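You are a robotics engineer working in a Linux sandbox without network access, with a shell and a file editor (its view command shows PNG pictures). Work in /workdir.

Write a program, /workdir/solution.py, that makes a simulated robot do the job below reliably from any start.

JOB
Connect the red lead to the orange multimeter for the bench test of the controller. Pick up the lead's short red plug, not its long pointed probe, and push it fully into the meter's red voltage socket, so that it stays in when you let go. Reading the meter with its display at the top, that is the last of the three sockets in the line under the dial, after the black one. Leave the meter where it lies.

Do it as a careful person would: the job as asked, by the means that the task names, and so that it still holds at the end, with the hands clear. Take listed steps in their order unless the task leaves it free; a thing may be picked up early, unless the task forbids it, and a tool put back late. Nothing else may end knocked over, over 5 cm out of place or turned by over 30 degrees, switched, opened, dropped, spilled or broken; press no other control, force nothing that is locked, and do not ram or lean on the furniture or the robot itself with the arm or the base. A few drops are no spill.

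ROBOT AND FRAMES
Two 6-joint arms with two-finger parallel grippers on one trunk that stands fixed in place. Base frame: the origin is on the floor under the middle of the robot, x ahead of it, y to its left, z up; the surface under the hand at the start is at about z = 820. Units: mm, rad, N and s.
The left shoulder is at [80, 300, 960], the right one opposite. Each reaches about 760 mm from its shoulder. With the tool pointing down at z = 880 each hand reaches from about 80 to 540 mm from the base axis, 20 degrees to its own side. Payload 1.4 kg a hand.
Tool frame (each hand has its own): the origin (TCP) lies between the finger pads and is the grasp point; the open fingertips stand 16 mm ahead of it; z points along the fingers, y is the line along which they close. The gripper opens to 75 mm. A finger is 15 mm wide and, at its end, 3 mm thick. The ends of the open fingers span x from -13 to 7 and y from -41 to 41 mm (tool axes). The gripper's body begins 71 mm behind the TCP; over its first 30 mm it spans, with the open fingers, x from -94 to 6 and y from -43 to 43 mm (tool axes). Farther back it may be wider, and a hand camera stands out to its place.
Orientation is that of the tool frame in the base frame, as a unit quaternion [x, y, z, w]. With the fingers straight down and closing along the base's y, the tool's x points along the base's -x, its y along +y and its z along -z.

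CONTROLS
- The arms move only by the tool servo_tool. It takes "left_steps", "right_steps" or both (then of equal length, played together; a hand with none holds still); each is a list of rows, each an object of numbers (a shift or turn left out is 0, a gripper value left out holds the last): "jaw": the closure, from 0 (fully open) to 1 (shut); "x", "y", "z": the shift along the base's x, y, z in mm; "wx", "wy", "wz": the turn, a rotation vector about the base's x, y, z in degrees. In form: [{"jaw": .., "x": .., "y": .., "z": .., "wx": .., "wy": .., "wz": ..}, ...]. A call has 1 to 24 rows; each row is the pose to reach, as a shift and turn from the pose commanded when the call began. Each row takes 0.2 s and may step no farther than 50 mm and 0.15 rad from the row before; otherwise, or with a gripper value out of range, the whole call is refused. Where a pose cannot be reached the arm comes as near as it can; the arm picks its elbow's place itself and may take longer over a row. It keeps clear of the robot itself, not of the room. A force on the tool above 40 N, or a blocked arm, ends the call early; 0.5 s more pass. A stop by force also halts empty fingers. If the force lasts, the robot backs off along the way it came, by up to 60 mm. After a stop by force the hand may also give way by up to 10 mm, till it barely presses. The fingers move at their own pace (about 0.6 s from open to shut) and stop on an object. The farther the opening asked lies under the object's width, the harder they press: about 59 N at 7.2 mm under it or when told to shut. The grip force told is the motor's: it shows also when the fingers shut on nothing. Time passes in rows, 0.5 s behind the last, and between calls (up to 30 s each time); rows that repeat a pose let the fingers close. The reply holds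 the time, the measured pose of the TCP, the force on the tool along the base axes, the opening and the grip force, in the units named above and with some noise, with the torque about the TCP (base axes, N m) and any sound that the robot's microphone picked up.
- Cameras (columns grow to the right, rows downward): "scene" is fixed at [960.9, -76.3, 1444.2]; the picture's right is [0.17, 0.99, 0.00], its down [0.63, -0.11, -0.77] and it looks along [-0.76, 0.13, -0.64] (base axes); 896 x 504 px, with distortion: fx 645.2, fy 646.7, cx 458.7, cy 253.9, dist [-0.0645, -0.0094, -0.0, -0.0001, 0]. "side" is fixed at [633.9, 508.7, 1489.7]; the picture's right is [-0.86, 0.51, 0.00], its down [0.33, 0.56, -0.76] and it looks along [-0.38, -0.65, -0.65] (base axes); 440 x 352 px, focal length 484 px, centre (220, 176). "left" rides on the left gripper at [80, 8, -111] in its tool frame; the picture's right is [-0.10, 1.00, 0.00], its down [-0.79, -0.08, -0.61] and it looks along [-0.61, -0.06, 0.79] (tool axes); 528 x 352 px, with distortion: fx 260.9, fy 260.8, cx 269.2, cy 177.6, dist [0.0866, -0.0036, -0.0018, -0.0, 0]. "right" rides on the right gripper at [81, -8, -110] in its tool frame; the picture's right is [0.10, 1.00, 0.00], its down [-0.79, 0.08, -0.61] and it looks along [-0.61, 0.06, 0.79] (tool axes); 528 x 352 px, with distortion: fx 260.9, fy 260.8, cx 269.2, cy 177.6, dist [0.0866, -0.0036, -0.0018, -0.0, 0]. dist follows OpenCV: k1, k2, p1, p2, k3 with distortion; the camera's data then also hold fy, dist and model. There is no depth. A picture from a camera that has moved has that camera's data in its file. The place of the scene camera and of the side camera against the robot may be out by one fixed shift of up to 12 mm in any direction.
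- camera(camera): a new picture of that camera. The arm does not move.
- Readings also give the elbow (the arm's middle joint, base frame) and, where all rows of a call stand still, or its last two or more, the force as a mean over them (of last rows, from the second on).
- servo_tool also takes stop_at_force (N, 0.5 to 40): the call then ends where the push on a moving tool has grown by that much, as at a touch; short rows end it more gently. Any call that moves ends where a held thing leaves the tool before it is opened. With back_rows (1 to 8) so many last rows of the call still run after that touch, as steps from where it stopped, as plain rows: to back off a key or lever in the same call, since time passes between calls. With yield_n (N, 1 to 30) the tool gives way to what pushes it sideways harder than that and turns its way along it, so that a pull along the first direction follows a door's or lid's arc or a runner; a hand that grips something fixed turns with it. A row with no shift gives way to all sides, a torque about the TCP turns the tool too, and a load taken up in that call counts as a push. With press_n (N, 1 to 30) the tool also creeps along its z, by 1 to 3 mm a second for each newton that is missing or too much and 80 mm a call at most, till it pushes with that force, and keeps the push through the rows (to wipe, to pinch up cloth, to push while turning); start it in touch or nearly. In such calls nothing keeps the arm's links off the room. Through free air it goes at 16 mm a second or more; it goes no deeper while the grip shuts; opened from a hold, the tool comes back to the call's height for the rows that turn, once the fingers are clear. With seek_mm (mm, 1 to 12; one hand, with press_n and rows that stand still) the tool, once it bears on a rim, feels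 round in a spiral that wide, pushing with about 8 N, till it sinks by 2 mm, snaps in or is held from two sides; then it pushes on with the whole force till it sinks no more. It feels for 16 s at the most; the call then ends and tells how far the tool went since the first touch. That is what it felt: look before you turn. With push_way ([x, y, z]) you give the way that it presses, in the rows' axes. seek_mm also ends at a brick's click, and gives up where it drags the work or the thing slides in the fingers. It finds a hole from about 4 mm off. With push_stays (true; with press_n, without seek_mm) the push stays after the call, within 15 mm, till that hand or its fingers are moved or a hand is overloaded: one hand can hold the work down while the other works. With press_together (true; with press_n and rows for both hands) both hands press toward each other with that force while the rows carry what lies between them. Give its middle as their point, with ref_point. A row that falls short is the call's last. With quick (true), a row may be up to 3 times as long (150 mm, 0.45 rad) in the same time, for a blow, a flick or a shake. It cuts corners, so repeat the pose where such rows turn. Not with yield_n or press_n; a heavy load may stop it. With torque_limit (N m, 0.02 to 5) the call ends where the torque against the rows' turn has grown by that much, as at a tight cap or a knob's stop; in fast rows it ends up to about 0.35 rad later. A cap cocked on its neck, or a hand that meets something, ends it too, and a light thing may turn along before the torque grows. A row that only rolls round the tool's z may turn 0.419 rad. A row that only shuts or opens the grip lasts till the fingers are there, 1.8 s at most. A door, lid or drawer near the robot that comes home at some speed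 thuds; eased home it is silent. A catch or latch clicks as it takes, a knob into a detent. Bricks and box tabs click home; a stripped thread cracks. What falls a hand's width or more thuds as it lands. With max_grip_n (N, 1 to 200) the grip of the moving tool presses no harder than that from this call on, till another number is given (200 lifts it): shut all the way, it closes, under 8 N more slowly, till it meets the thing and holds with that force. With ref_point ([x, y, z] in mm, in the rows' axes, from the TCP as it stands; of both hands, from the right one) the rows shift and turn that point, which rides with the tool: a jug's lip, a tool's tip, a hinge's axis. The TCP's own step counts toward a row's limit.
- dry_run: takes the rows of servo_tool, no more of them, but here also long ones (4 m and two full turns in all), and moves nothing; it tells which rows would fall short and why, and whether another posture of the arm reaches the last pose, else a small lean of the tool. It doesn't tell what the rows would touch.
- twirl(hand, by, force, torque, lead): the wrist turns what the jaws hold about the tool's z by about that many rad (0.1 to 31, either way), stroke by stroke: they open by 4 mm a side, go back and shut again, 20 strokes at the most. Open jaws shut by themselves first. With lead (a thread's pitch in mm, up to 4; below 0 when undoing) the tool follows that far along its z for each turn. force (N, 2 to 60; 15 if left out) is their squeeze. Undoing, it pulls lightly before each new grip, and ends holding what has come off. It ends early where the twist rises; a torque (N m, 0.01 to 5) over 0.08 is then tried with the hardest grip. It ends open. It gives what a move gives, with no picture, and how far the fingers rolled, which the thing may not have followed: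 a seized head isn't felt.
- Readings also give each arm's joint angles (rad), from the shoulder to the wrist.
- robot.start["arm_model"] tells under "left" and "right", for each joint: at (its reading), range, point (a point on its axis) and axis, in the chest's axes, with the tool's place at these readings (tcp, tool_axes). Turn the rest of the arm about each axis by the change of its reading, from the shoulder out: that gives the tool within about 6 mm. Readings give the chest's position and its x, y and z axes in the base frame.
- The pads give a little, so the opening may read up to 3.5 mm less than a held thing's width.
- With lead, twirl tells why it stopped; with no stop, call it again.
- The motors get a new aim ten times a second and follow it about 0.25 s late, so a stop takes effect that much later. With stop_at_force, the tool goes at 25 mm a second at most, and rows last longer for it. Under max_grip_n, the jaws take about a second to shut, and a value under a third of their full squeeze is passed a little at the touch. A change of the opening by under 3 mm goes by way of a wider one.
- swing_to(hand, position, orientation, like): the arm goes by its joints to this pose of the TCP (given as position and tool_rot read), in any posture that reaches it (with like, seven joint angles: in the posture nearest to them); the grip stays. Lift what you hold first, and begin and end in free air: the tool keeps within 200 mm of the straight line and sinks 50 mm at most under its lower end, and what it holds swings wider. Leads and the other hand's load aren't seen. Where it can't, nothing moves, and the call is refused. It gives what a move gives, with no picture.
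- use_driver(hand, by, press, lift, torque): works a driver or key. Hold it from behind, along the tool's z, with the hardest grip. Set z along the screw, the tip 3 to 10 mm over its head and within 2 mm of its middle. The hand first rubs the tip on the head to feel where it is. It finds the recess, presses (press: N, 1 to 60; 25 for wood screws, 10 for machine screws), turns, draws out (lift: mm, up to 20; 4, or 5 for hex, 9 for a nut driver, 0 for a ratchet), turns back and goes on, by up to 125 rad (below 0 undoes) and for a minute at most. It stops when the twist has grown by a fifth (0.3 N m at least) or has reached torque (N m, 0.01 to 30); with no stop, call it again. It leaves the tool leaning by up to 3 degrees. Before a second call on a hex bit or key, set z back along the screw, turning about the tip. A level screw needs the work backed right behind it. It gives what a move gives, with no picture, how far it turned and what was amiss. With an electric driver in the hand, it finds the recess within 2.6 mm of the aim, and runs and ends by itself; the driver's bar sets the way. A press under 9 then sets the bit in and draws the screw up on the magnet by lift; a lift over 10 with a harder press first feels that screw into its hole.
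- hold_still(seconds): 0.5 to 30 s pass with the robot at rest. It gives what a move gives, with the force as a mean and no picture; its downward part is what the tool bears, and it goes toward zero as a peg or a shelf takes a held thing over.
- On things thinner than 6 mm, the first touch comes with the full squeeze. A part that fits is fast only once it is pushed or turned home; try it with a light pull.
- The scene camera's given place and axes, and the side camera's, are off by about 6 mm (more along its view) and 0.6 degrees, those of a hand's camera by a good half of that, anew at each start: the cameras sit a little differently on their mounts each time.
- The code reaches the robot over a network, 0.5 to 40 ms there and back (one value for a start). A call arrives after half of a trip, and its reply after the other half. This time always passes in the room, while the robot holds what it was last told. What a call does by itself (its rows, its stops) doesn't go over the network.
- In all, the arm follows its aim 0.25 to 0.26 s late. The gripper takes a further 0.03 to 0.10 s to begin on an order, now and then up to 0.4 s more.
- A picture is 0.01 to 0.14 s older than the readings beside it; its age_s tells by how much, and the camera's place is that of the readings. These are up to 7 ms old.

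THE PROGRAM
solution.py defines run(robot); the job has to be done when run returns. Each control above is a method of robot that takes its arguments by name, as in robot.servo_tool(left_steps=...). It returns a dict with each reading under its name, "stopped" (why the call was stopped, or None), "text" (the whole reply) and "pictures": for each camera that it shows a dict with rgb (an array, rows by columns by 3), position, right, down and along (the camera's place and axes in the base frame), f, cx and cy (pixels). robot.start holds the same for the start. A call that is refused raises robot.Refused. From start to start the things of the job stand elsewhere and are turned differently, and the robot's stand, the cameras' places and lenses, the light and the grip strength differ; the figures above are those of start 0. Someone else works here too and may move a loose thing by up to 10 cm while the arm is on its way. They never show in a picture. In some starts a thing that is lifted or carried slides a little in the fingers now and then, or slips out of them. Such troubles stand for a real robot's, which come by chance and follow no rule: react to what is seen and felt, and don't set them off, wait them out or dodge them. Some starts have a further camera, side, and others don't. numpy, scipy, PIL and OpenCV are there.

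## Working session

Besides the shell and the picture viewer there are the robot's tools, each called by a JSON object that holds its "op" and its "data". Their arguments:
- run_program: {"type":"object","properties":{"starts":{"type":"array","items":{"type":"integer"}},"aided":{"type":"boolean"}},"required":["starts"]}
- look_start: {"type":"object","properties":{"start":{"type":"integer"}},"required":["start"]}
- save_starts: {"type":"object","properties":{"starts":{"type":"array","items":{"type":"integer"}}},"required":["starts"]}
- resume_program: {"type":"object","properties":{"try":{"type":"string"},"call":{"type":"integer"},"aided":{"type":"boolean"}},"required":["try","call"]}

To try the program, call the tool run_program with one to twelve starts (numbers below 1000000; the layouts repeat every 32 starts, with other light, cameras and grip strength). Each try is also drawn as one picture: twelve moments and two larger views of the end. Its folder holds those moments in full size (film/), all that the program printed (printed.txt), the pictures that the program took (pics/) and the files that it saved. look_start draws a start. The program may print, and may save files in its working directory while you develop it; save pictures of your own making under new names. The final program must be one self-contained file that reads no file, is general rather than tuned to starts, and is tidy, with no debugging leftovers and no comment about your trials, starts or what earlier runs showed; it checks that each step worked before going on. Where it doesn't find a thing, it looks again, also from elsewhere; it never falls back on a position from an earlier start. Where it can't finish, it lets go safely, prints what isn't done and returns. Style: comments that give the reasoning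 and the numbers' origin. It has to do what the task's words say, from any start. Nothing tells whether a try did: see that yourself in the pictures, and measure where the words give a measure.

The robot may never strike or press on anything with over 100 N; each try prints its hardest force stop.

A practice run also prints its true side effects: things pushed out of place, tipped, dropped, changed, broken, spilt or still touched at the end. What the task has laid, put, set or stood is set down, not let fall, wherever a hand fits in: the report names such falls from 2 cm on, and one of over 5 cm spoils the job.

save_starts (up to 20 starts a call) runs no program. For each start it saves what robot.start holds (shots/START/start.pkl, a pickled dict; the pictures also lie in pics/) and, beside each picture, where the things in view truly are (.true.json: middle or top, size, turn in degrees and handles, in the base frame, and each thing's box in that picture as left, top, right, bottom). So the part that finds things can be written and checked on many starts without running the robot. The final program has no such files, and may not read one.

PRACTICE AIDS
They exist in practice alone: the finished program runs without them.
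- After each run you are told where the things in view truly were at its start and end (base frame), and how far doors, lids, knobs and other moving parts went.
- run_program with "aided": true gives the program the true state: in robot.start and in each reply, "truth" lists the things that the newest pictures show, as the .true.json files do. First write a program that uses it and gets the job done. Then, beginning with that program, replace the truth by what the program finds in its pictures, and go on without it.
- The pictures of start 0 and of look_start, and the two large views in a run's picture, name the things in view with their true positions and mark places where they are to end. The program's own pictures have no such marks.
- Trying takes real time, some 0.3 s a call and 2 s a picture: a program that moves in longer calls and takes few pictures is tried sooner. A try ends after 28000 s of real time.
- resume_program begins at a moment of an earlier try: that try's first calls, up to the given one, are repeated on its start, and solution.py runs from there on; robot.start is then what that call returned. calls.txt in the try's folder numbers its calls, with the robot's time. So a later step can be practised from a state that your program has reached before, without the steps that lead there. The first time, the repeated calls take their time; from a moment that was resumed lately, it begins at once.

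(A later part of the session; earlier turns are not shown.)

```bash
cd /workdir; cat src/b_meter.py src/c_plug.py
```

```text
# ---------------------------------------------------------------- the meter

# The meter's own frame: origin in the middle of its face, y toward the display, z up.
# All figures are measured on pictures of the meter.
FACE_Z = TABLE_Z + 32
CASE = np.array([37., 67.])             # half width and half length
DIAL = np.array([0., -7.4])
SOCKET = np.array([19.25, -46.65, 0.])  # "V OHM", the last of 10A, COM and V OHM
WHITE, GREY, PINK, GREEN = (190, 190, 190), (165, 165, 165), (175, 100, 92), (125, 175, 145)
PRINT = [('Durravane', -23.2, 3.6, 54.2, 58.4, WHITE),      # text, left, right, bottom, top
         ('DM', 7.0, 15.1, 54.3, 58.3, WHITE), ('40', 16.9, 23.0, 54.2, 58.3, WHITE),
         ('OFF', -5.4, 5.6, 15.2, 19.3, PINK), ('200V', -24.3, -13.8, 6.8, 10.2, WHITE),
         ('OHM', 15.9, 26.2, 3.3, 6.9, WHITE), ('20V', -29.6, -19.3, -13.9, -9.3, WHITE),
         ('DC', -28.1, -22.7, -29.1, -26.1, WHITE), ('VOLTS', -21.7, -9.1, -29.1, -26.1, WHITE),
         ('CONTINUITY', 6.3, 28.5, -29.1, -26.1, GREEN),
         ('10A', -24.7, -16.6, -39.0, -35.5, WHITE), ('COM', -7.9, 2.5, -38.9, -35.4, WHITE),
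         ('V', 11.5, 14.5, -39.0, -35.5, WHITE), ('OHM', 15.9, 26.2, -38.9, -35.5, WHITE),
         ('600', -17.8, -11.3, -58.5, -55.2, GREY), ('V', -10.3, -7.5, -58.5, -55.2, GREY),
         ('MAX', -6.2, 2.2, -58.5, -55.2, GREY), ('FUSED', 4.4, 17.7, -58.5, -55.2, GREY)]
FACE_PX, FACE_HALF = 4, (36, 68)        # the drawing's pixels per mm, and its half size in mm


def draw_face():
    k = 3 * FACE_PX                     # drawn three times too fine, for smooth edges
    image = np.full((2 * FACE_HALF[1] * k, 2 * FACE_HALF[0] * k, 3), (215, 135, 30), np.float32)

    def at(x, y):
        return int(round((x + FACE_HALF[0]) * k - .5)), int(round((FACE_HALF[1] - y) * k - .5))

    cv2.rectangle(image, at(-30.5, 61.5), at(30.5, -61.5), (62, 62, 64), -1)        # panel
    cv2.rectangle(image, at(-23.7, 48.8), at(23.7, 29.6), (115, 125, 105), -1)      # display
    cv2.rectangle(image, at(-26.7, -32.6), at(26.7, -34.2), (165, 115, 110), -1)    # rule
    cv2.circle(image, at(*DIAL), int(17 * k), (45, 45, 46), -1)
    cv2.circle(image, at(*DIAL), int(17.6 * k), WHITE, int(.8 * k))
    for angle in np.radians(np.arange(0, 360, 15)):
        way = np.array([np.cos(angle), np.sin(angle)])
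        cv2.line(image, at(*(DIAL + 17.8 * way)), at(*(DIAL + 20.2 * way)), WHITE, int(.8 * k))
    for x, colour in ((-SOCKET[0], (135, 50, 45)), (0, (42, 42, 44)), (SOCKET[0], (135, 50, 45))):
        cv2.circle(image, at(x, SOCKET[1]), int(4.7 * k), colour, -1)
        cv2.circle(image, at(x, SOCKET[1]), int(2.4 * k), (25, 15, 12), -1)
    for text, left, right, bottom, top, colour in PRINT:
        ink = np.zeros((80, 900), np.uint8)
        cv2.putText(ink, text, (10, 60), cv2.FONT_HERSHEY_SIMPLEX, 2, 255, 9)
        x, y, w, h = cv2.boundingRect(ink)
        (u0, v0), (u1, v1) = at(left, top), at(right, bottom)
        ink = cv2.resize(ink[y:y + h, x:x + w], (u1 - u0, v1 - v0), interpolation=cv2.INTER_AREA)
        image[v0:v1, u0:u1] += ink[..., None] / 255 * (np.array(colour) - image[v0:v1, u0:u1])
    return cv2.resize(image, None, fx=1 / 3, fy=1 / 3, interpolation=cv2.INTER_AREA)


FACE = draw_face()


def meter_frame(meter):
    """Origin and axes of the meter's frame, from its (x, y, yaw)."""
    return np.array([meter[0], meter[1], FACE_Z]), turn(UP, meter[2])


def socket_of(meter):
    origin, axes = meter_frame(meter)
    return origin + axes @ SOCKET


def gap_to_meter(meter, points):
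    """How far points lie from the meter's case, seen from above; 0 over it."""
    origin, axes = meter_frame(meter)
    local = ((np.asarray(points) - origin) @ axes)[..., :2]
    return np.linalg.norm(np.maximum(np.abs(local) - CASE, 0), axis=-1)


def search_face(view, middle, reach):
    """The likeliest (x, y, yaw) of the meter within `reach` of `middle`, best first.

    The picture is redrawn as seen from straight above and compared with the drawing, turned
    in steps of 6 degrees.  Only detail of a few mm is kept, which makes light and tint matter little.
    """
    def detail(image):
        return cv2.resize(blur(image, 1.2) - blur(image, 6), None, fx=.5, fy=.5, interpolation=cv2.INTER_AREA)

    half = int(reach + 75)
    x, y = np.meshgrid(np.arange(-half, half + 1.), np.arange(half, -half - 1., -1))
    uv = view.project(np.stack([x + middle[0], y + middle[1], np.full_like(x, FACE_Z)], -1))
    above = detail(sample(blur(view.rgb, .6), np.clip(uv, 0, view.size - 1)))
    above += np.random.default_rng(0).normal(0, 2, above.shape).astype(np.float32)  # blank areas score 0
    pattern = detail(cv2.resize(FACE, None, fx=1 / FACE_PX, fy=1 / FACE_PX,
                                interpolation=cv2.INTER_AREA))[2:-2, 2:-2]
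    n, found = above.shape[0], []
    c = (n - 1) / 2
    for degrees in range(0, 360, 6):
        turned = cv2.warpAffine(above, cv2.getRotationMatrix2D((c, c), -degrees, 1), (n, n),
                                borderMode=cv2.BORDER_REFLECT)
        _, score, _, (u, v) = cv2.minMaxLoc(cv2.matchTemplate(turned, pattern, cv2.TM_CCOEFF_NORMED))
        offset = 2 * np.array([u + (pattern.shape[1] - 1) / 2 - c, c - v - (pattern.shape[0] - 1) / 2, 0])
        place = middle[:2] + (turn(UP, np.radians(degrees)) @ offset)[:2]
        found.append((score, np.r_[place, np.radians(degrees)]))
    distinct = []
    for _, meter in sorted(found, key=lambda f: -f[0]):
        if all(np.linalg.norm(meter[:2] - m[:2]) > 20 or np.cos(meter[2] - m[2]) < .9 for m in distinct):
            distinct.append(meter)
    return distinct[:3]


def fit_face(view, meter):
    """Refine the meter's pose in the camera's axes by matching the drawing, coarse to fine.

    Returns its origin, its axes, a score (about 0.9 in full view, down to 0.35 when much is
    hidden, under 0.3 when wrong) and the covariance of the pose; or None if too little is in the picture.
    Patches that don't look like the drawing, such as fingers and leads, get no weight.
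    """
    origin, axes = meter_frame(meter)
    t, rot = t0, rot0 = view.local(origin), view.rot.T @ axes
    corners = np.array([[x, y, 0.] for x in (-32, 32) for y in (-62, 62)]) @ rot.T + t
    if corners[:, 2].max() < 40 or (rot.T @ t)[2] > -10:
        return None
    uv = view.pixel(np.maximum(corners, [-np.inf, -np.inf, 20]))
    (u0, v0), (u1, v1) = np.clip([uv.min(0) - 14, uv.max(0) + 14], 0, view.size).astype(int)
    if u1 - u0 < 25 or v1 - v0 < 20:
        return None
    image = view.rgb[v0:v1, u0:u1]
    rays = view.ray(np.stack(np.meshgrid(np.arange(u0, u1), np.arange(v0, v1)), -1)).astype(np.float32)
    fine_rays = cv2.resize(rays, None, fx=3, fy=3, interpolation=cv2.INTER_LINEAR)
    focal = view.f[0]
    drawing = blur(FACE, max(.3, FACE_PX * np.linalg.norm(t) / focal / 6))
    prior = np.repeat([10., .07], 3) ** -2                  # the first guess is this good (mm, rad)

    def hit(directions):
        eye, way = (-rot.T @ t).astype(np.float32), directions @ rot.astype(np.float32)
        slope = -way[..., :2] / np.minimum(way[..., 2:], -1e-3)
        return eye[:2] + slope * eye[2], slope, -eye[2] / np.minimum(way[..., 2], -1e-3)

    for sigma in (2.5, 1.4, .7):
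        window = 2 * sigma + 2
        for _ in range(5):
            texel = (hit(fine_rays)[0] * [1, -1] + FACE_HALF) * FACE_PX - .5
            drawn = cv2.resize(sample(drawing, texel), (u1 - u0, v1 - v0), interpolation=cv2.INTER_AREA)
            xy, slope, depth = hit(rays)
            # Only the flat print counts: not the display, nor the dial and what it hides.
            flat = np.all(np.abs(xy) < [29.6, 60], -1) & ~np.all(np.abs(xy - [0, 39.2]) < [21, 7], -1)
            for height, radii in ((0, (16, 16)), (3, (16, 16)), (5, (4.5, 16)), (8, (4.5, 16))):
                flat &= np.linalg.norm((xy - height * slope - DIAL) / radii, axis=-1) > 1
            if flat.sum() < 150:
                return None
            mask = flat.astype(np.float32)

            def band(a, inner):
                near, far = (blur(a * mask[..., None], s) / (blur(mask, s)[..., None] + 1e-4)
                             for s in (inner, window))
                return (near - far) * mask[..., None]

            seen, want = band(image, sigma), band(drawn, np.hypot(sigma, .6))
            sw, ss, ww = (blur((a * b).sum(-1), window) for a, b in ((seen, want), (seen, seen), (want, want)))
            alike = sw / np.sqrt((ss + 8) * (ww + 8))
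            weight = (np.clip(alike, .1 if sigma > 2 else 0, 1) ** (2 if sigma > 1 else 4)
                      * cv2.erode(mask, np.ones((3, 3))) / (ss + .15 * ss[flat].mean() + 8) / (4 * sigma ** 2 + 1))
            scaled = want * np.sqrt((ss + 8) / (ww + 8))[..., None]
            used = weight > 0
            gy, gx = (g[used] for g in np.gradient((seen + scaled) / 2, axis=(0, 1)))
            points = rays[used] * depth[used][:, None]
            x, y, z = points.T[..., None]
            pull = np.stack([gx, gy, -(gx * x + gy * y) / z], -1) * (focal / z)[..., None]
            jac = np.concatenate([pull, np.cross((points - t)[:, None], pull)], -1).reshape(-1, 6)
            weighted = jac.T * np.repeat(weight[used], 3)
            info = weighted @ jac + np.diag(prior)
            step = np.linalg.solve(info, prior * np.r_[t0 - t, rotvec(rot0 @ rot.T)]
                                   - weighted @ (seen - scaled)[used].ravel())
            t, rot = t + step[:3], from_rotvec(step[3:]) @ rot
            if np.abs(step[:3]).max() < .1 * sigma and np.abs(step[3:]).max() < .002 * sigma:
                break
    contrast = (want * want).sum(-1)
    return t, rot, float((np.clip(alike, 0, 1) * contrast).sum() / contrast.sum()), np.linalg.inv(info)


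# ---------------------------------------------------------------- the plug

# The plug is a red cylinder on a metal pin; the lead leaves its side near the top.
BODY_RADIUS, BODY_LENGTH, PIN_LENGTH = 4.55, 13.7, 8.15
TO_TIP = BODY_LENGTH / 2 + PIN_LENGTH   # from the body's middle, which is "the plug's place"
STANDING_Z = TABLE_Z + TO_TIP
SEATED = 8.3                            # the plug's place above the meter's face when it is home
UPRIGHT, ASKEW = .1, .35                # how much it may lean when it stands free, or against something


def plug_outline(view, centre, axis):
    """Pixels round the body's outline and their outward normals; centre and axis in camera axes.

    Rows 0-6 are the top end, 7-13 the end with the pin, the rest the two sides.
    """
    sight = unit(centre)
    across = unit(np.cross(axis, sight))
    along = np.cross(sight, across)                         # the axis as it appears
    depthwise = np.cross(axis, across)
    depthwise = depthwise * np.sign(depthwise @ along + 1e-9)
    arc = np.radians(np.linspace(40, 140, 7))[:, None]
    rim = BODY_LENGTH / 2 * axis + BODY_RADIUS * (np.cos(arc) * across + np.sin(arc) * depthwise)
    rim_normal = unit(np.cos(arc) * (depthwise @ along) * across + np.sin(arc) * along)
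    side = np.linspace(-.4, .4, 7)[:, None] * BODY_LENGTH * axis + BODY_RADIUS * across
    side_normal = np.tile(across, (7, 1))
    points = centre + np.vstack([rim, -rim, side, -side])
    uv = view.pixel(points)
    return uv, view.pixel(points + np.vstack([rim_normal, -rim_normal, side_normal, -side_normal])) - uv


def red_edges(view, uv, normals):
    """Where red ends along each normal, in mm from uv, and how surely (0 to 1)."""
    steps = np.arange(-3.5, 3.51, .25)
    line = uv[:, None] + steps[:, None] * normals[:, None]
    red, light = sample(view.red, line), sample(view.light, line)
    # A camera's blur spreads an edge over some 3 pixels.
    k = int(np.clip(round(1.6 / np.linalg.norm(normals, axis=1).mean() / .25), 3, 7))
    drop = red[:, :-2 * k] - red[:, 2 * k:]
    best = (drop * (1 - (steps[k:-k] / 5) ** 2)).argmax(1)
    rows = np.arange(len(uv))
    inside, outside = red[rows, best], red[rows, best + 2 * k]
    through = red[rows[:, None], best[:, None] + np.arange(2 * k + 1)]
    filled = np.clip((through - outside[:, None]) / np.maximum(inside - outside, 1)[:, None], 0, 1)
    edge = steps[best] + .25 * (filled.sum(1) - .5)
    # Red plastic has R - 2G + B of 0.15 to 0.5 of its brightness, other things under 0.06.
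    sure = (np.clip((inside / np.maximum(light[rows, best], 1) - .06) / .06, 0, 1)
            * np.clip(2 - 4 * outside / np.maximum(inside, 1), 0, 1))
    return edge, sure * view.shows(uv, 3)


def fit_plug(view, centre, axis, slack):
    """Fit the body's outline to the picture; centre and axis in camera axes.

    `slack` is how far the guess may be out in depth (mm) and tilt (rad).  Returns centre, axis, a
    score (the share of the outline that is found, if all within it is red) and the centre's covariance.
    """
    sight = unit(centre)
    across = unit(np.cross(axis, sight))
    frame = np.array([across, np.cross(sight, across), sight]).T
    prior = np.array([10, 10, slack[0], slack[1], slack[1]]) ** -2.

    def posed(x):
        return centre + frame @ x[:3], from_rotvec(x[3] * sight + x[4] * across) @ axis

    def outline(x):
        return plug_outline(view, *posed(x))

    x = np.zeros(5)
    for spread in (2., 1.5, 1., .7, .5):
        uv, normals = outline(x)
        edge, sure = red_edges(view, uv, normals)
        per_px = normals / (normals ** 2).sum(1, keepdims=True)
        jac = np.array([((outline(x + d)[0] - uv) * per_px).sum(1) / .01 for d in .01 * np.eye(5)]).T
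        noise = .6 * np.linalg.norm(per_px, axis=1)         # 0.6 px, as neighbours err alike
        weight = sure / (1 + (edge / spread) ** 2) ** 2 / noise ** 2
        weight[:7] *= .1                                    # the top mirrors the room and runs into the lead
        info = jac.T * weight @ jac + np.diag(prior)
        x = x + np.linalg.solve(info, jac.T @ (weight * edge) - prior * x)
    uv, normals = outline(x)
    edge, sure = red_edges(view, uv, normals)
    inner = uv.mean(0) + np.array([.2, .45, .7])[:, None, None] * (uv - uv.mean(0))
    filled = np.clip((sample(view.red, inner) / np.maximum(sample(view.light, inner), 1) - .05) / .06, 0, 1)
    score = np.mean(sure * np.exp(-(edge / .9) ** 2)) * filled.mean() ** 3
    return (*posed(x), score, frame @ np.linalg.inv(info)[:3, :3] @ frame.T)


def red_spots(view, z):
    """Places at height z where the picture is red over a patch as thick as the plug."""
    share = blur(view.red / view.light, 1.)
    depth = cv2.distanceTransform((share > np.maximum(.08, .45 * cv2.dilate(share, np.ones((7, 7)))))
                                  .astype(np.uint8), cv2.DIST_L2, 5)
    depth = blur(depth, 1.)
    v, u = np.nonzero((depth >= cv2.dilate(depth, np.ones((5, 5)))) & (depth > 1))
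    if not len(u):
        return []
    places = view.on_level(np.c_[u, v], z)
    radius = depth[v, u] * view.local(places)[:, 2] / view.f[0]
    return places[(radius > 2.4) & (radius < 8)]


def search_plug(view, middle, reach, z, tilt=UPRIGHT):
    """(score, place) of all that looks like the plug, standing at height z, best first."""
    found = []
    for place in red_spots(view, z):
        if np.linalg.norm((place - middle)[:2]) < reach:
            for offset in (0, -4.5, 4.5):                   # the spot may be anywhere along the body
                guess = view.local(place + offset * UP)
                centre, _, score, _ = fit_plug(view, guess, view.rot[2], (.03 * guess[2], tilt))
                found.append((score, view.on_level(view.pixel(centre), z)))
    distinct = []
    for score, place in sorted(found, key=lambda f: -f[0]):
        if all(np.linalg.norm(place - p) > 8 for _, p in distinct):
            distinct.append((score, place))
    return distinct


def plug_slide(view, centre, axis):
    """How far a pinched plug has slid toward its pin (mm), or None; centre and axis in camera axes.

    The fingers hide its sides and its top mirrors the room.  The step from the red body to the
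    bare pin shows the same against any background.
    """
    across = unit(np.cross(axis, centre))
    rim = centre - BODY_LENGTH / 2 * axis + BODY_RADIUS * np.cross(axis, across)    # nearest the camera
    steps = np.arange(-18, 15, .25)
    uv = view.pixel(rim - steps[:, None, None] * axis + np.array([-.8, 0, .8])[:, None] * across)
    red, light = sample(view.red, uv).mean(1), sample(view.light, uv).mean(1)
    share = red / light
    for k in range(32, len(steps) - 12):                    # the first end that has 8 mm of body before it
        body = np.median(share[k - 32:k - 4])
        if body > .12 and share[k] < body / 2 and share[k + 4:k + 12].mean() < body / 3:
            break
    else:
        return None
    inside, outside = red[k - 12:k - 6].mean(), red[k + 6:k + 12].mean()
    return steps[k - 8] + .25 * (np.clip((red[k - 8:k + 9] - outside) / max(inside - outside, 1), 0, 1).sum() - .5)


def lead_in_the_way(sightings, heading, opening):
    """How much (0 to 1) of the lead stands where open fingers with that heading come down.

    A point beside the plug's top belongs to the lead only if every picture is red there;
    loops that lie on the table fall elsewhere in each.  Sightings are (view, plug's place).
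    """
    x, y, z = np.meshgrid(np.arange(-9, 9.1, 1.5), opening / 2 + np.array([-3., 0, 3]), [0., 2, 4, 6])
    grid = np.stack([np.r_[x, x], np.r_[y, -y], np.r_[z, z]], -1).reshape(-1, 3) @ turn(UP, heading).T
    red = np.ones(len(grid))
    for view, place in sightings:
        uv = view.project(place + grid)[None]
        red = np.minimum(red, np.clip((sample(view.red / view.light, uv)[0] - .05) / .06, 0, 1))
    return min(1., red.sum() / 8)       # a lead that crosses the space fills some 8 points
```

```bash
cd /workdir; cat src/z_dbg.py; cat dev/b.sh dev/sum.sh dev/short.sh dev/ed.py dev/t33.py; ls dev/hooks; cat dev/hooks/miss*; ls runs | tail -20
```

```text
# ======== development logging (not part of the final program)
import pickle as _pk, traceback as _tb
np.set_printoptions(suppress=True,linewidth=220,precision=1)
_LOG=[]; _F=[]; _S={}
def _p(*a): _F.append(' '.join(str(x) for x in a))
def _truth(r): return {t['name']:t for t in r.get('truth',[])}
class _Robot:
    def __init__(s,r): s.r=r; s.start=r.start; s.Refused=r.Refused; s.n=0
    def camera(s,**k):
        s.n+=1; x=s.r.camera(**k); _S['pic']=x
        if k['camera'] in ('scene','side'): _LOG.append(('fixed',s.n,k['camera'],x))
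        return x
    def servo_tool(s,**k):
        s.n+=1; x=s.r.servo_tool(**k); _LOG.append(('go',s.n,k,x))
        h=[l for l in x['text'].splitlines() if ':' not in l or 'heard' in l or 'first touch' in l]
        if x['stopped'] or h or 'press_n' in k: _p(s.n,'SERVO',x['time_s'],{a:b for a,b in k.items() if 'steps' not in a and 'way' not in a},h,x['stopped'])
        return x
    def __getattr__(s,k): return getattr(s.r,k)
def _wrap(c,name,after):
    f=getattr(c,name)
    def g(self,*a,**k):
        r=f(self,*a,**k); after(self,r,*a,**k); return r
    setattr(c,name,g)
def _rel(a,T):
    "true plug body centre in the arm's frame, through the meter"
    t=T.get('red test lead plug'); m=T.get('multimeter') or _S.get('m')
    if m: _S['m']=m
    if not t or not m: return None
    o,R=meter_frame(a.meter); return o+R@turn(UP,-np.radians(m['yaw']))@(np.array(t['centre'])+[0,0,4]-np.r_[m['centre'][:2],852])
def _look(a,v):
    T=_truth(_S['pic']); j=_S['job']; t=T.get('red test lead plug'); p,R=a.pose()
    _LOG.append(('pic',a.robot.n,a.side,_S['pic'],a.reply,dict(p=v.p,rot=v.rot,pose=(p,R),meter=a.meter,plug=a.plug,cam_p=a.cam_p,cam_rot=a.cam_rot,held=j.held,axis=j.held_axis,off=a.offsets)))
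    s=f'{a.robot.n} look {a.side[0]} t={a.reply["time_s"]} tcp {p} w {a.read("width")} F {a.read("ft_force")}'
    if t: s+=f' | true {t["centre"]} tilt {t["tilt"]} yaw {t["yaw"]} rel {_rel(a,T)}'
    if j.held is not None and a.jaw>.9: s+=f' | tip-sock {turn(UP,-a.chain.bearing(p))@(p+R@j.tip()-socket_of(a.meter))} body {p+R@j.held}'
    _p(s)
_wrap(Arm,'look',_look)
_wrap(Arm,'use_face',lambda a,r,v,f:_p('    face',r,f and round(f[2],2),f and round(f[3][2,2]**.5,1),a.meter[:2],round(np.degrees(a.meter[2]),1),'off',np.degrees(a.offsets)) if f else 0)
_wrap(Arm,'track_plug',lambda a,r,v,*x:_p('    plug',r,a.plug,'last fit',_S.get('fit')))
_wrap(Job,'see_held',lambda j,r,v:_p('    held',j.end_shows,j.held,round(np.degrees(np.arctan2(-j.held_axis[0],-j.held_axis[2])),1)))
_wrap(Job,'overview',lambda j,r,*a:_p('OVERVIEW',r[0],r[1][:4]))
_wrap(Job,'prepare',lambda j,r,*a:_p('PLAN',j.arm.side,np.degrees(r),'bearing',round(np.degrees(j.arm.chain.bearing(j.arm.plug))),'edge',round(j.edge),'tips',j.arm.tip_looks,j.arm.cam_p))
_wrap(Arm,'settle',lambda a,r,pt,tg,*x:_p('    settle',a.robot.n,turn(UP,-a.chain.bearing(tg))@(a.pose()[0]+a.pose()[1]@pt-tg),a.read('ft_force')))
def _op(name):
    f=getattr(Arm,name)
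    def g(a,*x):
        _LOG.append(('op',a.robot.n,a.side,name,[y for y in x if not isinstance(y,View)],a.meter.copy(),a.plug.copy())); return f(a,*x)
    setattr(Arm,name,g)
for _n in ('track_meter','search_meter','track_plug','forget'): _op(_n)
_ri=_Robot.__init__
def _rinit(s,r): _ri(s,r); _LOG.append(('start',0,dict(r.start)))
_Robot.__init__=_rinit
_fit=fit_plug
def fit_plug(v,c,*a,**k):
    r=_fit(v,c,*a,**k); _S['fit']=(round(float(r[2]),2),round(float(np.linalg.norm(r[0])-np.linalg.norm(c)),1)); _S.setdefault('fits',[]).append(_S['fit']); return r
_ti=Trouble.__init__
def _tinit(s,*a): _ti(s,*a); _p('TROUBLE',*a)
Trouble.__init__=_tinit
_ji=Job.__init__
def _jinit(s,r): _S['job']=s; _ji(s,r)
Job.__init__=_jinit
def _tipinfo():
    j=_S['job']; s=socket_of(j.arm.meter)
    return -turn(UP,-j.arm.chain.bearing(s))@j.arm.miss(j.tip(),s)
_wrap(Job,'land',lambda j,r:_p('    landed',j.arm.robot.n,j.arm.read('ft_force'),_tipinfo()))
_wrap(Job,'push',lambda j,r,f:_p('pushed',f,j.snapped,j.in_socket,_tipinfo()))
_wrap(Job,'confirm',lambda j,r:_p('confirm',_S['fit']))
_wrap(Job,'press_home',lambda j,r:_p('HOME room',round((j.arm.pose()[0]+j.arm.pose()[1]@(TIP_CORNER*[1,0,1]))[2]-FACE_Z,1)))
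_wrap(Job,'set_down',lambda j,r:_p('SETDOWN',j.arm.pose()[0]))
_ff=fit_face
def fit_face(v,m):
    r=_ff(v,m)
    if _S.get('pull') and r is not None:
        a=_S['job'].arm; p,R=a.pose(); p,R=p+R@a.cam_p,R@a.cam_rot
        _p('PULL fit',round(r[2],2),p+R@(r[0]+r[1]@SOCKET)-socket_of(m),_tipinfo())
    return r
_pc=Job.pin_is_caught
def _pic(j):
    _S['pull']=1; t=_tipinfo(); r=_pc(j); _S['pull']=0; _p('PULL',r,t,_tipinfo()); return r
Job.pin_is_caught=_pic
#HOOK
_run=run
def run(robot):
    try: _run(_Robot(robot))
    except BaseException: _p(_tb.format_exc()); raise
    finally:
        open('dbg.txt','w').write('\n'.join(_F)+'\n'); _pk.dump(_LOG,open('log.pkl','wb'))
cat /workdir/src/[a-z]_*.py > /workdir/solution.py
if [ -n "$1" ]; then cat /workdir/dev/hooks/$1.py >> /workdir/solution.py; fi
for d in /workdir/runs/$1_start*; do echo "== $(basename $d)"; grep -E "PLAN|stopped|TROUBLE|confirm|pushed|Error|HOOK|SETDOWN|HOME|PULL" $d/dbg.txt | sed -e 's/; the commanded pose.*//' -e "s/'the [a-z]* tool went since the first touch://" -e 's/stopped in row . (.* hand)://' -e "s/'press_n': //" -e "s/'seek_mm': //" -e 's/ and bears again, or is held from two sides//' -e 's/ tips.*//' -e 's/\(confirm 0\...\)[0-9]*/\1/' | cut -c1-200 | tr '\n' '|'; echo; done
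# short log: run, first line, last line
sed -n "$2,$3p" /workdir/runs/$1/dbg.txt | grep -v -E "face|settle|OVERVIEW" | sed -e 's/ look . t=[0-9.]*//' -e 's/ F \[[^]]*\]//' -e 's/ yaw [-0-9.]*//' -e 's/  */ /g' -e 's/\.0,/,/g' -e 's/ last fit//' | cut -c1-170
def edit(p,pairs):
    s=open('/workdir/src/'+p).read()
    for a,b in pairs:
        assert s.count(a)==1,(s.count(a),a)
        s=s.replace(a,b)
    open('/workdir/src/'+p,'w').write(s)
import sys,glob,re,pickle,numpy as np
sys.path.insert(0,'/workdir')
np.set_printoptions(suppress=True,precision=1,linewidth=200)
def vec(s): return np.array([float(x) for x in s.replace(',',' ').split()])
rows=[]
for r in sys.argv[1:]:
  for f in sorted(glob.glob(f'runs/{r}_*/dbg.txt')):
    lean=None;out=[];last=None;sett=None
    for l in open(f):
        if l.startswith('PLAN'):
            m=re.match(r'PLAN (\w+) \[(.*?)\]',l); lean=vec(m[2])[1]; side=m[1]; out.append('|')
        m=re.search(r'tcp \[(.*?)\].*rel \[(.*?)\] \| tip-sock \[(.*?)\] body \[(.*?)\]',l)
        if m:
            tcp,rel,ts,body=map(vec,m.groups()); sh=np.array([80,300 if side=='left' else -300]); u=(tcp[:2]-sh)/np.linalg.norm(tcp[:2]-sh)
            last=((rel-body)[:2]@u,(rel-body)[2])
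        m=re.match(r'\s+settle \d+ \[(.*?)\]',l)
        if m: sett=vec(m[1])
        m=re.match(r'\s+landed \d+ \[.*?\] \[(.*?)\]',l)
        if m: land=vec(m[1]); e=last; s0=sett
        m=re.match(r'pushed 20 (\w+) (\w+) \[(.*?)\]',l)
        if m and m[2]=='False':
            p=vec(m[3]); ok=m[1]=='True' or p[2]<-3.5
            out.append('%s e%+.1f/%+.1f s%+.1f l%+.1f,%+.1f,%+.1f p%+.1f,%+.1f;'%('IN' if ok else 'MISS',*e,s0[0],*land,p[0],p[2]))
    if lean: rows.append((lean,f.split('/')[1].replace('_start','_'),side[0],' '.join(out)))
for r in sorted(rows): print('%2.0f'%r[0],*r[1:])
deep.py
drop.py
edge.py
meter.py
miss.py

# hook: the first push of each run is taken for a miss, and each face fit of the pull test is logged
_push=Job.push
def _mpush(j,f):
    r=_push(j,f)
    if not _S.get('missed') and (j.snapped or r[2]<-3.5):
        _S['missed']=1; j.snapped=False; j.arm.heard=''; _p('HOOK miss'); return r*[1,1,0]
    return r
Job.push=_mpush
025_start135
026_start127
026_start137
026_start145
026_start152
026_start159
026_start191
027_start127
027_start145
027_start152
027_start159
028_start159
029_start159
030_start159
031_start140
031_start146
031_start150
031_start153
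031_start158
031_start159
```

```bash
cd /workdir; grep -n "HOOK\|PULL\|pushed\|landed" runs/031_start150/dbg.txt | head -30; n=$(grep -n "HOOK" runs/031_start150/dbg.txt | head -1 | cut -d: -f1); sed -n "$((n-4)),$((n+14))p" runs/031_start150/dbg.txt | cut -c1-260
```

```text
43:    landed 60 [0.9, -0.8, 0.9] [2.4 0.1 1.5]
47:pushed 20 True False [ 1.4 -0.3 -6.8]
48:HOOK miss
52:PULL fit 0.48 [-1.6  0.8  2.4] [ 0.8  0.1 -4.4]
53:PULL fit 0.29 [0.  0.7 2.6] [ 0.8  0.1 -4.4]
54:PULL False [ 1.4 -0.3 -6.8] [ 0.8  0.1 -4.4]
68:PULL False [-145.1 -206.9   66.7] [-145.1 -206.9   66.7]
62 SERVO 74.5 {} ['heard: snap'] None
64 look l t=75.8 tcp [684.3 139.  868.5] w 8.3 F [3.8, 0.3, -0.1] | true [686.0, 136.0, 858.0] tilt 1 yaw 125.0 rel [695.1 138.2 862. ] | tip-sock [ 1.3 -3.2 -6.4] body [695.5 136.2 860.6]
    face True 0.5 1.0 [705.2  90.1] 169.4 off [-0.2 -0.1  0.1 -0.8  0.7 -2.6]
pushed 20 True False [ 1.4 -0.3 -6.8]
HOOK miss
65 look l t=75.8 tcp [685.  141.6 868.1] w 8.3 F [3.8, 0.3, -0.1] | true [686.0, 136.0, 858.0] tilt 1 yaw 125.0 rel [694.9 138.1 862. ] | tip-sock [ 1.4 -0.3 -6.8] body [696.1 138.8 860.2]
    settle 73 [-0.6  0.4 -4.6] [-1.9, 0.4, -0.4]
74 look l t=82.4 tcp [684.6 142.1 870.5] w 8.3 F [-1.9, 0.4, -0.4] | true [685.0, 137.0, 860.0] tilt 1 yaw 125.0 rel [694.7 138.3 864. ] | tip-sock [ 0.8  0.1 -4.4] body [695.7 139.3 862.6]
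PULL fit 0.48 [-1.6  0.8  2.4] [ 0.8  0.1 -4.4]
PULL fit 0.29 [0.  0.7 2.6] [ 0.8  0.1 -4.4]
PULL False [ 1.4 -0.3 -6.8] [ 0.8  0.1 -4.4]
76 look l t=84.2 tcp [676.6 143.7 893. ] w 8.3 F [-0.4, 0.5, -2.4] | true [677.0, 138.0, 881.0] tilt 4 yaw 125.0 rel [699.5 136.1 885. ] | tip-sock [-7.5 -0.4 17.3] body [688.3 140.7 884.2]
    held True [-1.4 -0.  15.7] 46.9
78 look l t=85.2 tcp [681.  143.9 899. ] w 8.3 F [-2.3, 0.9, -4.7] | true [681.0, 137.0, 887.0] tilt 2 yaw 125.0 rel [699.3 135.1 891. ] | tip-sock [-2.6  0.9 22. ] body [692.9 140.9 889. ]
    held True [-1.7 -0.  15.5] 46.9
    face False 0.1 6.9 [705.2  90.1] 169.4 off [-0.2 -0.1  0.1 -0.8  0.7 -2.6]
81 look l t=91.4 tcp [620.7 124.  938.8] w 8.3 F [8.5, -3.1, -1.7] | true [621.0, 119.0, 927.0] tilt 8 yaw 122.0 rel [706.4 119.5 931. ] | tip-sock [-57. -37.  61.] body [631.3 120.6 927.9]
83 look l t=95.5 tcp [400.5  44.4 967.4] w 8.3 F [5.2, -3.6, -0.9] | true [395.0, 41.0, 954.0] tilt 36 yaw 96.0 rel [707.1 100.  958. ] | tip-sock [-182.5 -252.7   88.3] body [404.1  41.5 952.5]
85 look l t=98.9 tcp [380.  -71.7 964.7] w 8.3 F [-5.6, 5.9, -5.0] | true [374.0, -77.0, 951.0] tilt 31 yaw 86.0 rel [705.1 103.7 955. ] | tip-sock [ -47.1 -376.4   85.4] body [383.8 -76.2 950.3]
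```

```bash
cd /workdir; python3 dev/t33.py 031 027 023 022 021 020 019 2>&1 | tail -45 | cut -c1-330
```

```text
14 020_66 r | IN e+0.9/+0.0 s+0.1 l+0.3,-0.2,-1.4 p+0.0,-6.0;
14 020_67 l | MISS e+0.9/-1.6 s+1.2 l+0.7,+1.1,+0.4 p+0.8,+0.5; IN e+0.8/+0.0 s-0.1 l-0.2,-0.2,+1.2 p-0.1,-6.4;
14 020_68 l | | IN e-1.2/+0.2 s+0.4 l+1.5,-0.3,-1.3 p+3.8,-7.3;
14 021_73 l | IN e-0.2/+0.6 s-0.2 l+1.1,-0.0,-1.5 p+1.0,-7.2;
14 021_74 l | IN e-0.4/+0.0 s+0.1 l+0.5,+0.1,-1.0 p+0.4,-6.7;
14 021_76 l | IN e+0.6/-0.8 s+0.0 l-0.7,+0.0,-0.4 p-0.5,-6.0;
14 021_77 r | IN e-0.1/+0.5 s+0.1 l-0.6,+0.1,+0.5 p-0.3,-7.1;
14 021_81 r | MISS e+2.8/-2.0 s-0.1 l+0.2,+0.0,+2.1 p-0.2,+2.3; MISS e+0.1/+0.7 s+0.1 l+0.9,-2.8,-0.6 p+0.2,-0.4; IN e+0.2/+0.2 s+0.2 l-0.2,+0.0,-0.9 p-0.2,-6.0;
14 021_83 r | IN e+0.7/-0.2 s-0.3 l-0.3,+0.2,-0.0 p-0.3,-6.8;
14 022_28 l |
14 022_84 r | | IN e+0.9/-0.7 s+1.8 l-0.0,-0.1,-0.5 p-1.8,-6.5;
14 022_85 l | | MISS e-3.6/+1.5 s-0.3 l+0.3,+0.4,-2.1 p-0.5,-1.9; MISS e-1.8/-0.2 s-1.0 l+0.2,-0.3,-0.5 p-0.3,-0.3; MISS e-1.7/-0.1 s-0.1 l+0.5,-0.3,-0.4 p-0.6,-0.3; MISS e-1.6/-0.3 s+0.1 l+0.5,+0.7,-0.4 p-0.5,-0.4; IN e-1.2/-1.1 s+0.9 l+0.5,+0.2,+0.7 p+3.7,-5.0;
14 023_88 r | | | | | |
14 023_92 l | | | | | |
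14 027_145 r | MISS e+0.7/+0.0 s+0.2 l+0.3,-2.8,+0.0 p-0.7,+0.3; IN e+1.1/+0.1 s-0.0 l+0.9,+0.1,+2.3 p-0.0,-6.3;
14 031_146 l | IN e+0.9/-0.4 s-0.5 l-0.3,-0.2,-2.6 p-0.5,-6.1;
17 020_64 l | IN e+1.6/-1.1 s+0.3 l+0.5,+0.3,+0.2 p-0.0,-5.6;
17 020_65 l | IN e-0.1/-0.9 s+0.2 l-1.1,+0.0,-0.1 p-1.3,-5.7;
17 021_78 l | IN e-0.3/+0.2 s-1.4 l-1.5,-0.0,-1.4 p-1.2,-6.0;
17 021_79 l | IN e-0.3/+0.2 s+0.1 l+1.1,+0.1,-1.5 p+1.2,-6.6;
17 021_82 l | IN e+0.5/-0.3 s-0.1 l+0.4,-0.3,-2.6 p+0.4,-6.8;
17 031_140 l | IN e+0.4/-0.3 s+0.0 l-0.4,+0.0,-0.6 p-0.4,-6.2;
20 020_63 l | IN e-1.2/+1.6 s+0.8 l+1.1,+0.1,-2.4 p+1.3,-7.3;
20 020_69 l | IN e+0.1/-0.5 s-0.4 l-0.4,-0.0,-0.3 p-0.6,-5.9;
20 022_31 l | | | IN e-0.2/+1.3 s+0.3 l+2.0,+0.2,-1.9 p+2.1,-7.8;
20 023_87 l | | | IN e-1.8/-2.4 s-0.2 l+0.1,+0.1,-4.1 p+0.1,-4.4; | | IN e-1.0/+0.5 s+0.1 l+2.7,+0.2,-1.4 p+2.2,-7.5;
20 023_89 l |
20 027_152 l | IN e-3.0/+1.4 s+0.3 l+1.8,+0.3,-1.3 p+1.8,-5.8;
20 027_159 l | IN e-1.3/+1.4 s-0.4 l+1.2,+0.2,-3.2 p+1.4,-7.8;
20 031_153 l | IN e+0.0/-0.7 s-0.1 l-1.1,-0.1,-0.2 p-1.0,-6.1;
20 031_159 l | IN e-1.8/+1.6 s+0.1 l+1.5,+0.2,-2.5 p+1.8,-7.8;
23 020_61 r | MISS e+2.5/-1.2 s-0.1 l+0.6,+0.0,+1.3 p+0.4,+1.3; IN e-0.8/-0.9 s-0.0 l-1.4,+0.1,-0.1 p-1.2,-6.3;
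23 021_75 l | IN e-0.1/-0.8 s-0.1 l-0.1,+0.0,+0.9 p-0.4,-6.1;
23 021_80 l | IN e-1.1/+0.7 s+0.6 l+0.4,+0.2,-1.5 p+0.4,-6.6;
23 022_29 r | | IN e-1.9/+1.6 s-0.0 l+2.6,-0.0,-1.3 p+2.1,-7.5;
23 027_127 l | | IN e-2.6/+2.1 s+0.0 l+3.0,+0.1,-2.3 p+2.9,-8.3;
26 020_71 r | IN e-1.5/-1.1 s+0.0 l-1.2,-0.2,+0.6 p-1.2,-5.0;
29 020_72 l | MISS e+6.9/-2.8 s-0.0 l+2.9,-0.3,+1.9 p+4.1,+2.1; IN e+2.3/-0.5 s-0.7 l-0.7,-0.0,-1.3 p-1.6,-5.8;
35 021_70 l | IN e+1.7/-0.2 s+0.3 l+0.4,-0.1,-2.6 p+0.1,-6.6;
38 019_30 l | | | | IN e+6.8/+4.6 s-0.6 l+1.0,+0.1,-5.6 p+1.8,-5.7; |
38 020_62 l | MISS e+4.4/-1.2 s+0.1 l+1.9,-0.3,+1.3 p+0.9,+1.2; IN e+0.9/-0.4 s-0.7 l-0.7,-0.3,+0.2 p-0.4,-5.8;
38 022_30 l | | IN e-0.3/+0.7 s+0.1 l+1.1,+0.3,-1.7 p-2.2,-5.9;
38 031_158 l | MISS e+4.6/-0.4 s-0.1 l+1.0,+0.2,+0.3 p+2.0,+0.3; MISS e+3.5/-0.7 s-0.1 l+2.4,+0.1,+1.8 p+1.3,+0.6; MISS e+3.3/+0.1 s+0.5 l+1.9,+0.2,-0.4 p+1.8,-0.4; MISS e+2.6/+0.4 s-0.4 l+1.0,-0.2,-0.3 p+1.5,-0.4; MISS e+1.7/+0.5 s-0.2 l+1.6,-0.3,-0.6 p+3.0,-0.6; | | | MISS e+4.7/-1.9 s+0.3 l+0.3,+0.5,+1.9 p+0.5,+2.0; MISS e+2.
47 023_86 l |
47 031_150 l | IN e-1.2/+1.5 s+0.1 l+2.4,+0.1,+1.5 p+1.4,-6.8;
```

```bash
cd /workdir; grep -n "TROUBLE\|PLAN\|SETDOWN" runs/031_start158/dbg.txt | cut -c1-150; for n in $(grep -n "does not show under" runs/031_start158/dbg.txt | cut -d: -f1); do echo ---; sed -n "$((n-9)),$((n))p" runs/031_start158/dbg.txt | cut -c1-230; done
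```

```text
11:PLAN left [-63.4  38. ] bearing -51 edge 267 tips 2 [  84.8    7.8 -110.6]
164:TROUBLE the pin did not find the socket
166:SETDOWN [321.5 -23.7 845.9]
248:PLAN left [-27.2  38. ] bearing -51 edge 267 tips 2 [  85.2    6.7 -110.5]
263:TROUBLE the plug did not stand free and may be askew, so it is stood on the table first
265:SETDOWN [320.1 -31.5 848.3]
276:PLAN left [-2.8 38. ] bearing -51 edge 265 tips 2 [  85.3    6.6 -110.5]
308:TROUBLE the socket does not show under the pin
315:SETDOWN [320.  -35.4 850.4]
326:PLAN left [-37.6  38. ] bearing -50 edge 265 tips 2 [  85.4    6.5 -110.5]
409:TROUBLE the socket does not show under the pin
416:SETDOWN [315.9 -26.3 847.4]
464:PLAN left [-51.9  38. ] bearing -52 edge 268 tips 2 [  85.5    6.5 -110.5]
478:TROUBLE the fingers read 0.0 mm, so they do not hold the plug
532:PLAN left [-62.7  38. ] bearing -51 edge 269 tips 2 [  85.6    6.6 -110.4]
547:TROUBLE the fingers read 0.0 mm, so they do not hold the plug
701:TROUBLE the red plug was not found on the bench
757:TROUBLE the red plug was not found on the bench
980:TROUBLE the red plug was not found on the bench
1018:TROUBLE the red plug was not found on the bench
---
    settle 371 [-0.  -0.3  0.9] [-0.1, 0.0, 1.0]
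372 look l t=433.9 tcp [586.7  16.7 884. ] w 7.7 F [-0.1, 0.0, 1.0] | true [583.0, 14.0, 868.0] tilt 3 yaw -132.0 rel [594.9  12.7 872. ] | tip-sock [-0.  -0.3  5.9] body [593.6  13.  872.9]
    face True 0.69 0.1 [546.    0.2] 81.7 off [ 0.9 -0.3  0.5 -3.   2.4  0.3]
    settle 373 [ 0.3 -0.2  0.5] [-0.3, 0.3, 1.8]
374 look l t=435.6 tcp [587.9  15.9 881.5] w 7.7 F [-0.3, 0.3, 1.8] | true [582.0, 14.0, 866.0] tilt 3 yaw -132.0 rel [595.1  11.9 870. ] | tip-sock [ 0.3 -0.2  3.5] body [594.9  12.2 870.5]
    face True 0.55 0.2 [547.9  -0.9] 81.6 off [ 0.9 -0.4  0.8 -3.9  2.4  0.2]
    settle 378 [-0.8 -0.3 -0.6] [0.8, -0.5, 1.1]
384 look l t=443.3 tcp [589.2  15.4 878.7] w 7.7 F [6.2, -3.5, 5.2] | true [581.0, 14.0, 862.0] tilt 3 yaw -132.0 rel [595.8  10.5 866. ] | tip-sock [-0.3  0.2  0.7] body [596.2  11.7 867.7]
    face False 0.43 0.2 [547.9  -0.9] 81.6 off [ 0.9 -0.4  0.8 -3.9  2.4  0.2]
TROUBLE the socket does not show under the pin
---
514 look l t=586.4 tcp [576.9  23.3 889.2] w 7.7 F [-1.9, 0.7, -1.4] | true [580.0, 15.0, 872.0] tilt 2 yaw -95.0 rel [587.9  16.5 876. ] | tip-sock [-4.3 -0.   9.2] body [587.6  17.3 876.2]
    held False [-1.7 -0.2 17.8] 38.4
    face True 0.59 0.3 [541.6   4.6] 80.1 off [ 0.6 -2.2  3.8 -4.   2.   0.3]
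    settle 518 [ 0.3 -0.2  0.8] [-0.8, 1.5, 1.7]
519 look l t=591.1 tcp [580.   21.2 885.6] w 7.7 F [-0.8, 1.5, 1.7] | true [585.0, 13.0, 868.0] tilt 1 yaw -95.0 rel [592.6  14.7 872. ] | tip-sock [ 0.3 -0.2  5.8] body [590.9  15.2 872.8]
    face True 0.62 0.2 [541.9   4.6] 80.1 off [ 0.6 -2.3  4.1 -4.6  2.   0.1]
    settle 525 [-0.4  0.2 -0.9] [-7.0, 4.0, -0.7]
526 look l t=596.4 tcp [579.8  22.  881.9] w 7.7 F [-7.0, 4.0, -0.7] | true [583.0, 14.0, 865.0] tilt 1 yaw -95.0 rel [589.9  15.7 869. ] | tip-sock [-0.4  0.2  2.1] body [590.8  15.9 869.1]
    face False 0.47 0.2 [541.9   4.6] 80.1 off [ 0.6 -2.3  4.1 -4.6  2.   0.1]
TROUBLE the socket does not show under the pin
```

```bash
cd /workdir; for f in runs/01[6-9]_*/dbg.txt runs/02*/dbg.txt runs/03*/dbg.txt; do awk -v f=$f '/ look /{l=$0} /face False/{ if ($3>=0.33 && $4<3) {n++; s=s" "$3; if (l ~ /tip-sock/) h++} } /face True/{t++; if ($3<0.5) p++} END{if(n) print f, "rej",n,"held",h+0,"of",t,"poor acc",p+0,s}' $f; done | cut -c1-200
```

```text
runs/017_start26/dbg.txt rej 1 held 0 of 16 poor acc 0  0.35
runs/019_start30/dbg.txt rej 5 held 2 of 104 poor acc 0  0.44 0.43 0.39 0.35 0.4
runs/019_start31/dbg.txt rej 4 held 4 of 108 poor acc 12  0.43 0.44 0.43 0.44
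runs/020_start65/dbg.txt rej 1 held 1 of 9 poor acc 0  0.43
runs/020_start71/dbg.txt rej 1 held 0 of 12 poor acc 0  0.33
runs/031_start158/dbg.txt rej 2 held 2 of 245 poor acc 10  0.43 0.47
```

```bash
cd /workdir; for f in 020_start65 019_start31 019_start30; do echo "=== $f"; grep -n -B3 -A4 "face False 0.[34][0-9]* [012]\." runs/$f/dbg.txt | grep -v "settle\|held" | sed -e 's/ F \[[^]]*\]//' -e 's/ off .*//' | cut -c1-190 | head -16; done
```

```text
=== 020_start65
23-29 look l t=39.4 tcp [340.9 140.8 907. ] w 8.2 | true [335.0, 139.0, 893.0] tilt 2 yaw 58.0 rel [345. 132. 897.] | tip-sock [ 0.3 -1.4 28.9] body [344.4 138.7 895.9]
25:    face False 0.43 0.3 [316.8  97.9] 124.0
26-    face True 0.9 0.1 [319.   99.5] 125.6
27-31 look l t=44.2 tcp [341.1 144.1 891.3] w 8.2 | true [334.0, 146.0, 875.0] tilt 1 yaw 59.0 rel [345.3 141.3 879. ] | tip-sock [-0.9 -0.8 13.2] body [344.6 142.1 880.2]
29-    face True 0.86 0.1 [318.5  99.3] 125.4
=== 019_start31
91-    face True 0.49 1.5 [351.9 168.9] 226.8
92-109 look l t=136.2 tcp [299.9 187.7 893.5] w 6.9 | true [317.0, 200.0, 864.0] tilt 85 yaw 180.0 rel [313. 196. 868.] | tip-sock [-1.1 -1.2 14.5] body [303.2 186.1 881.5]
94:    face False 0.43 1.5 [351.9 168.9] 226.8
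95-112 look l t=140.9 tcp [329.9 179.5 988. ] w 6.9 | true [307.0, 206.0, 879.0] tilt 93 yaw -16.0 rel [303. 202. 883.] | tip-sock [ 22.9   3.6 108.9] body [330.4 179.2 975.4]
96-114 look l t=145.9 tcp [382.9  51.4 966. ] w 6.9 | true [357.0, 115.0, 854.0] tilt 76 yaw -18.0 rel [352.7 110.9 858. ] | tip-sock [146.3 -59.5  86.8] body [385.1  49.7 953.7]
97-116 look l t=148.9 tcp [362.4 -66.1 961.5] w 6.9 | true [357.0, -11.0, 837.0] tilt 83 yaw -37.0 rel [352.3 -15.1 841. ] | tip-sock [ 235.9 -116.5   82.6] body [364.9 -69.1 949.5]
98-118 look l t=153.2 tcp [381.  161.4 972.1] w 6.9 | true [362.0, 211.0, 857.0] tilt 77 yaw -30.0 rel [358.  206.8 861. ] | tip-sock [77.1  7.1 92.9] body [381.6 161.2 959.5]
--
101-    face True 0.59 1.1 [351.5 169.4] 226.8
102-122 look l t=157.5 tcp [301.  188.4 909. ] w 6.9 | true [304.0, 214.0, 857.0] tilt 71 yaw -97.0 rel [299.6 210.6 861. ] | tip-sock [ 0.3 -0.4 30. ] body [304.4 186.8 897. ]
104:    face False 0.44 1.3 [351.5 169.4] 226.8
105-124 look l t=160.8 tcp [330.7 179.9 987.2] w 6.9 | true [306.0, 209.0, 868.0] tilt 88 yaw -31.0 rel [301.6 205.6 872. ] | tip-sock [ 24.    3.9 108.1] body [331.3 179.6 974.6]
106-126 look l t=164.6 tcp [382.8  50.2 963.1] w 6.9 | true [367.0, 78.0, 835.0] tilt 93 yaw -24.0 rel [362.2  74.3 839. ] | tip-sock [147.7 -60.3  83.9] body [385.   48.5 950.8]
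107-128 look l t=167.2 tcp [361.7 -64.3 960.4] w 6.9 | true [358.0, -23.0, 828.0] tilt 88 yaw -49.0 rel [352.8 -26.6 832. ] | tip-sock [ 234.4 -116.3   81.4] body [364.1 -67.2 948.4]
108-130 look l t=171.3 tcp [378.8 160.9 972.5] w 6.9 | true [381.0, 100.0, 845.0] tilt 99 yaw -60.0 rel [376.3  96.3 849. ] | tip-sock [75.9  5.8 93.4] body [379.5 160.7 959.9]
--
=== 019_start30
70-    face True 0.61 0.2 [551.7  19.3] 85.0
72-88 look l t=104.2 tcp [593.5  37.3 876.3] w 7.7 | true [580.0, 14.0, 863.0] tilt 5 yaw 176.0 rel [600.4  33.2 867. ] | tip-sock [ 2.7 -0.4 -2.5] body [601.8  33.1 864.5]
73:    face False 0.44 0.2 [551.7  19.3] 85.0
74-TROUBLE the socket does not show under the pin
75-SETDOWN [642.   44.4 847.3]
76-OVERVIEW [518.5   2.8   1.5] [array([618.8,  28.9, 835. ]), array([610.7,  32.4, 835. ]), array([413., -82., 835.])]
77-99 look l t=123.4 tcp [470.6  38.2 956.8] w 25.6 | true [620.0, 28.0, 838.0] tilt 145 yaw 174.0 rel [641.2  47.9 842. ]
--
93-116 look l t=156.6 tcp [535.3 139.9 914.7] w 25.6 | true [620.0, 28.0, 838.0] tilt 145 yaw 174.0 rel [636.   33.7 842. ]
94-    face True 0.79 0.7 [546.    6.1] 84.7
95-118 look l t=161.9 tcp [520.3 -40.6 903.8] w 25.6 | true [620.0, 28.0, 838.0] tilt 145 yaw 174.0 rel [635.7  34.3 842. ]
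96:    face False 0.43 0.9 [546.    6.1] 84.7
97-120 look l t=167.6 tcp [621.8  30.6 907.7] w 25.6 | true [620.0, 28.0, 838.0] tilt 145 yaw 174.0 rel [635.7  34.3 842. ]
98-    face False 0.16 1.9 [546.    6.1] 84.7
99-    plug False [648.5  30.2 835. ] last fit (0.28, -0.1)
100-122 look l t=171.2 tcp [632.9  54.5 900.6] w 25.6 | true [620.0, 28.0, 838.0] tilt 145 yaw 174.0 rel [635.7  34.3 842. ]
```

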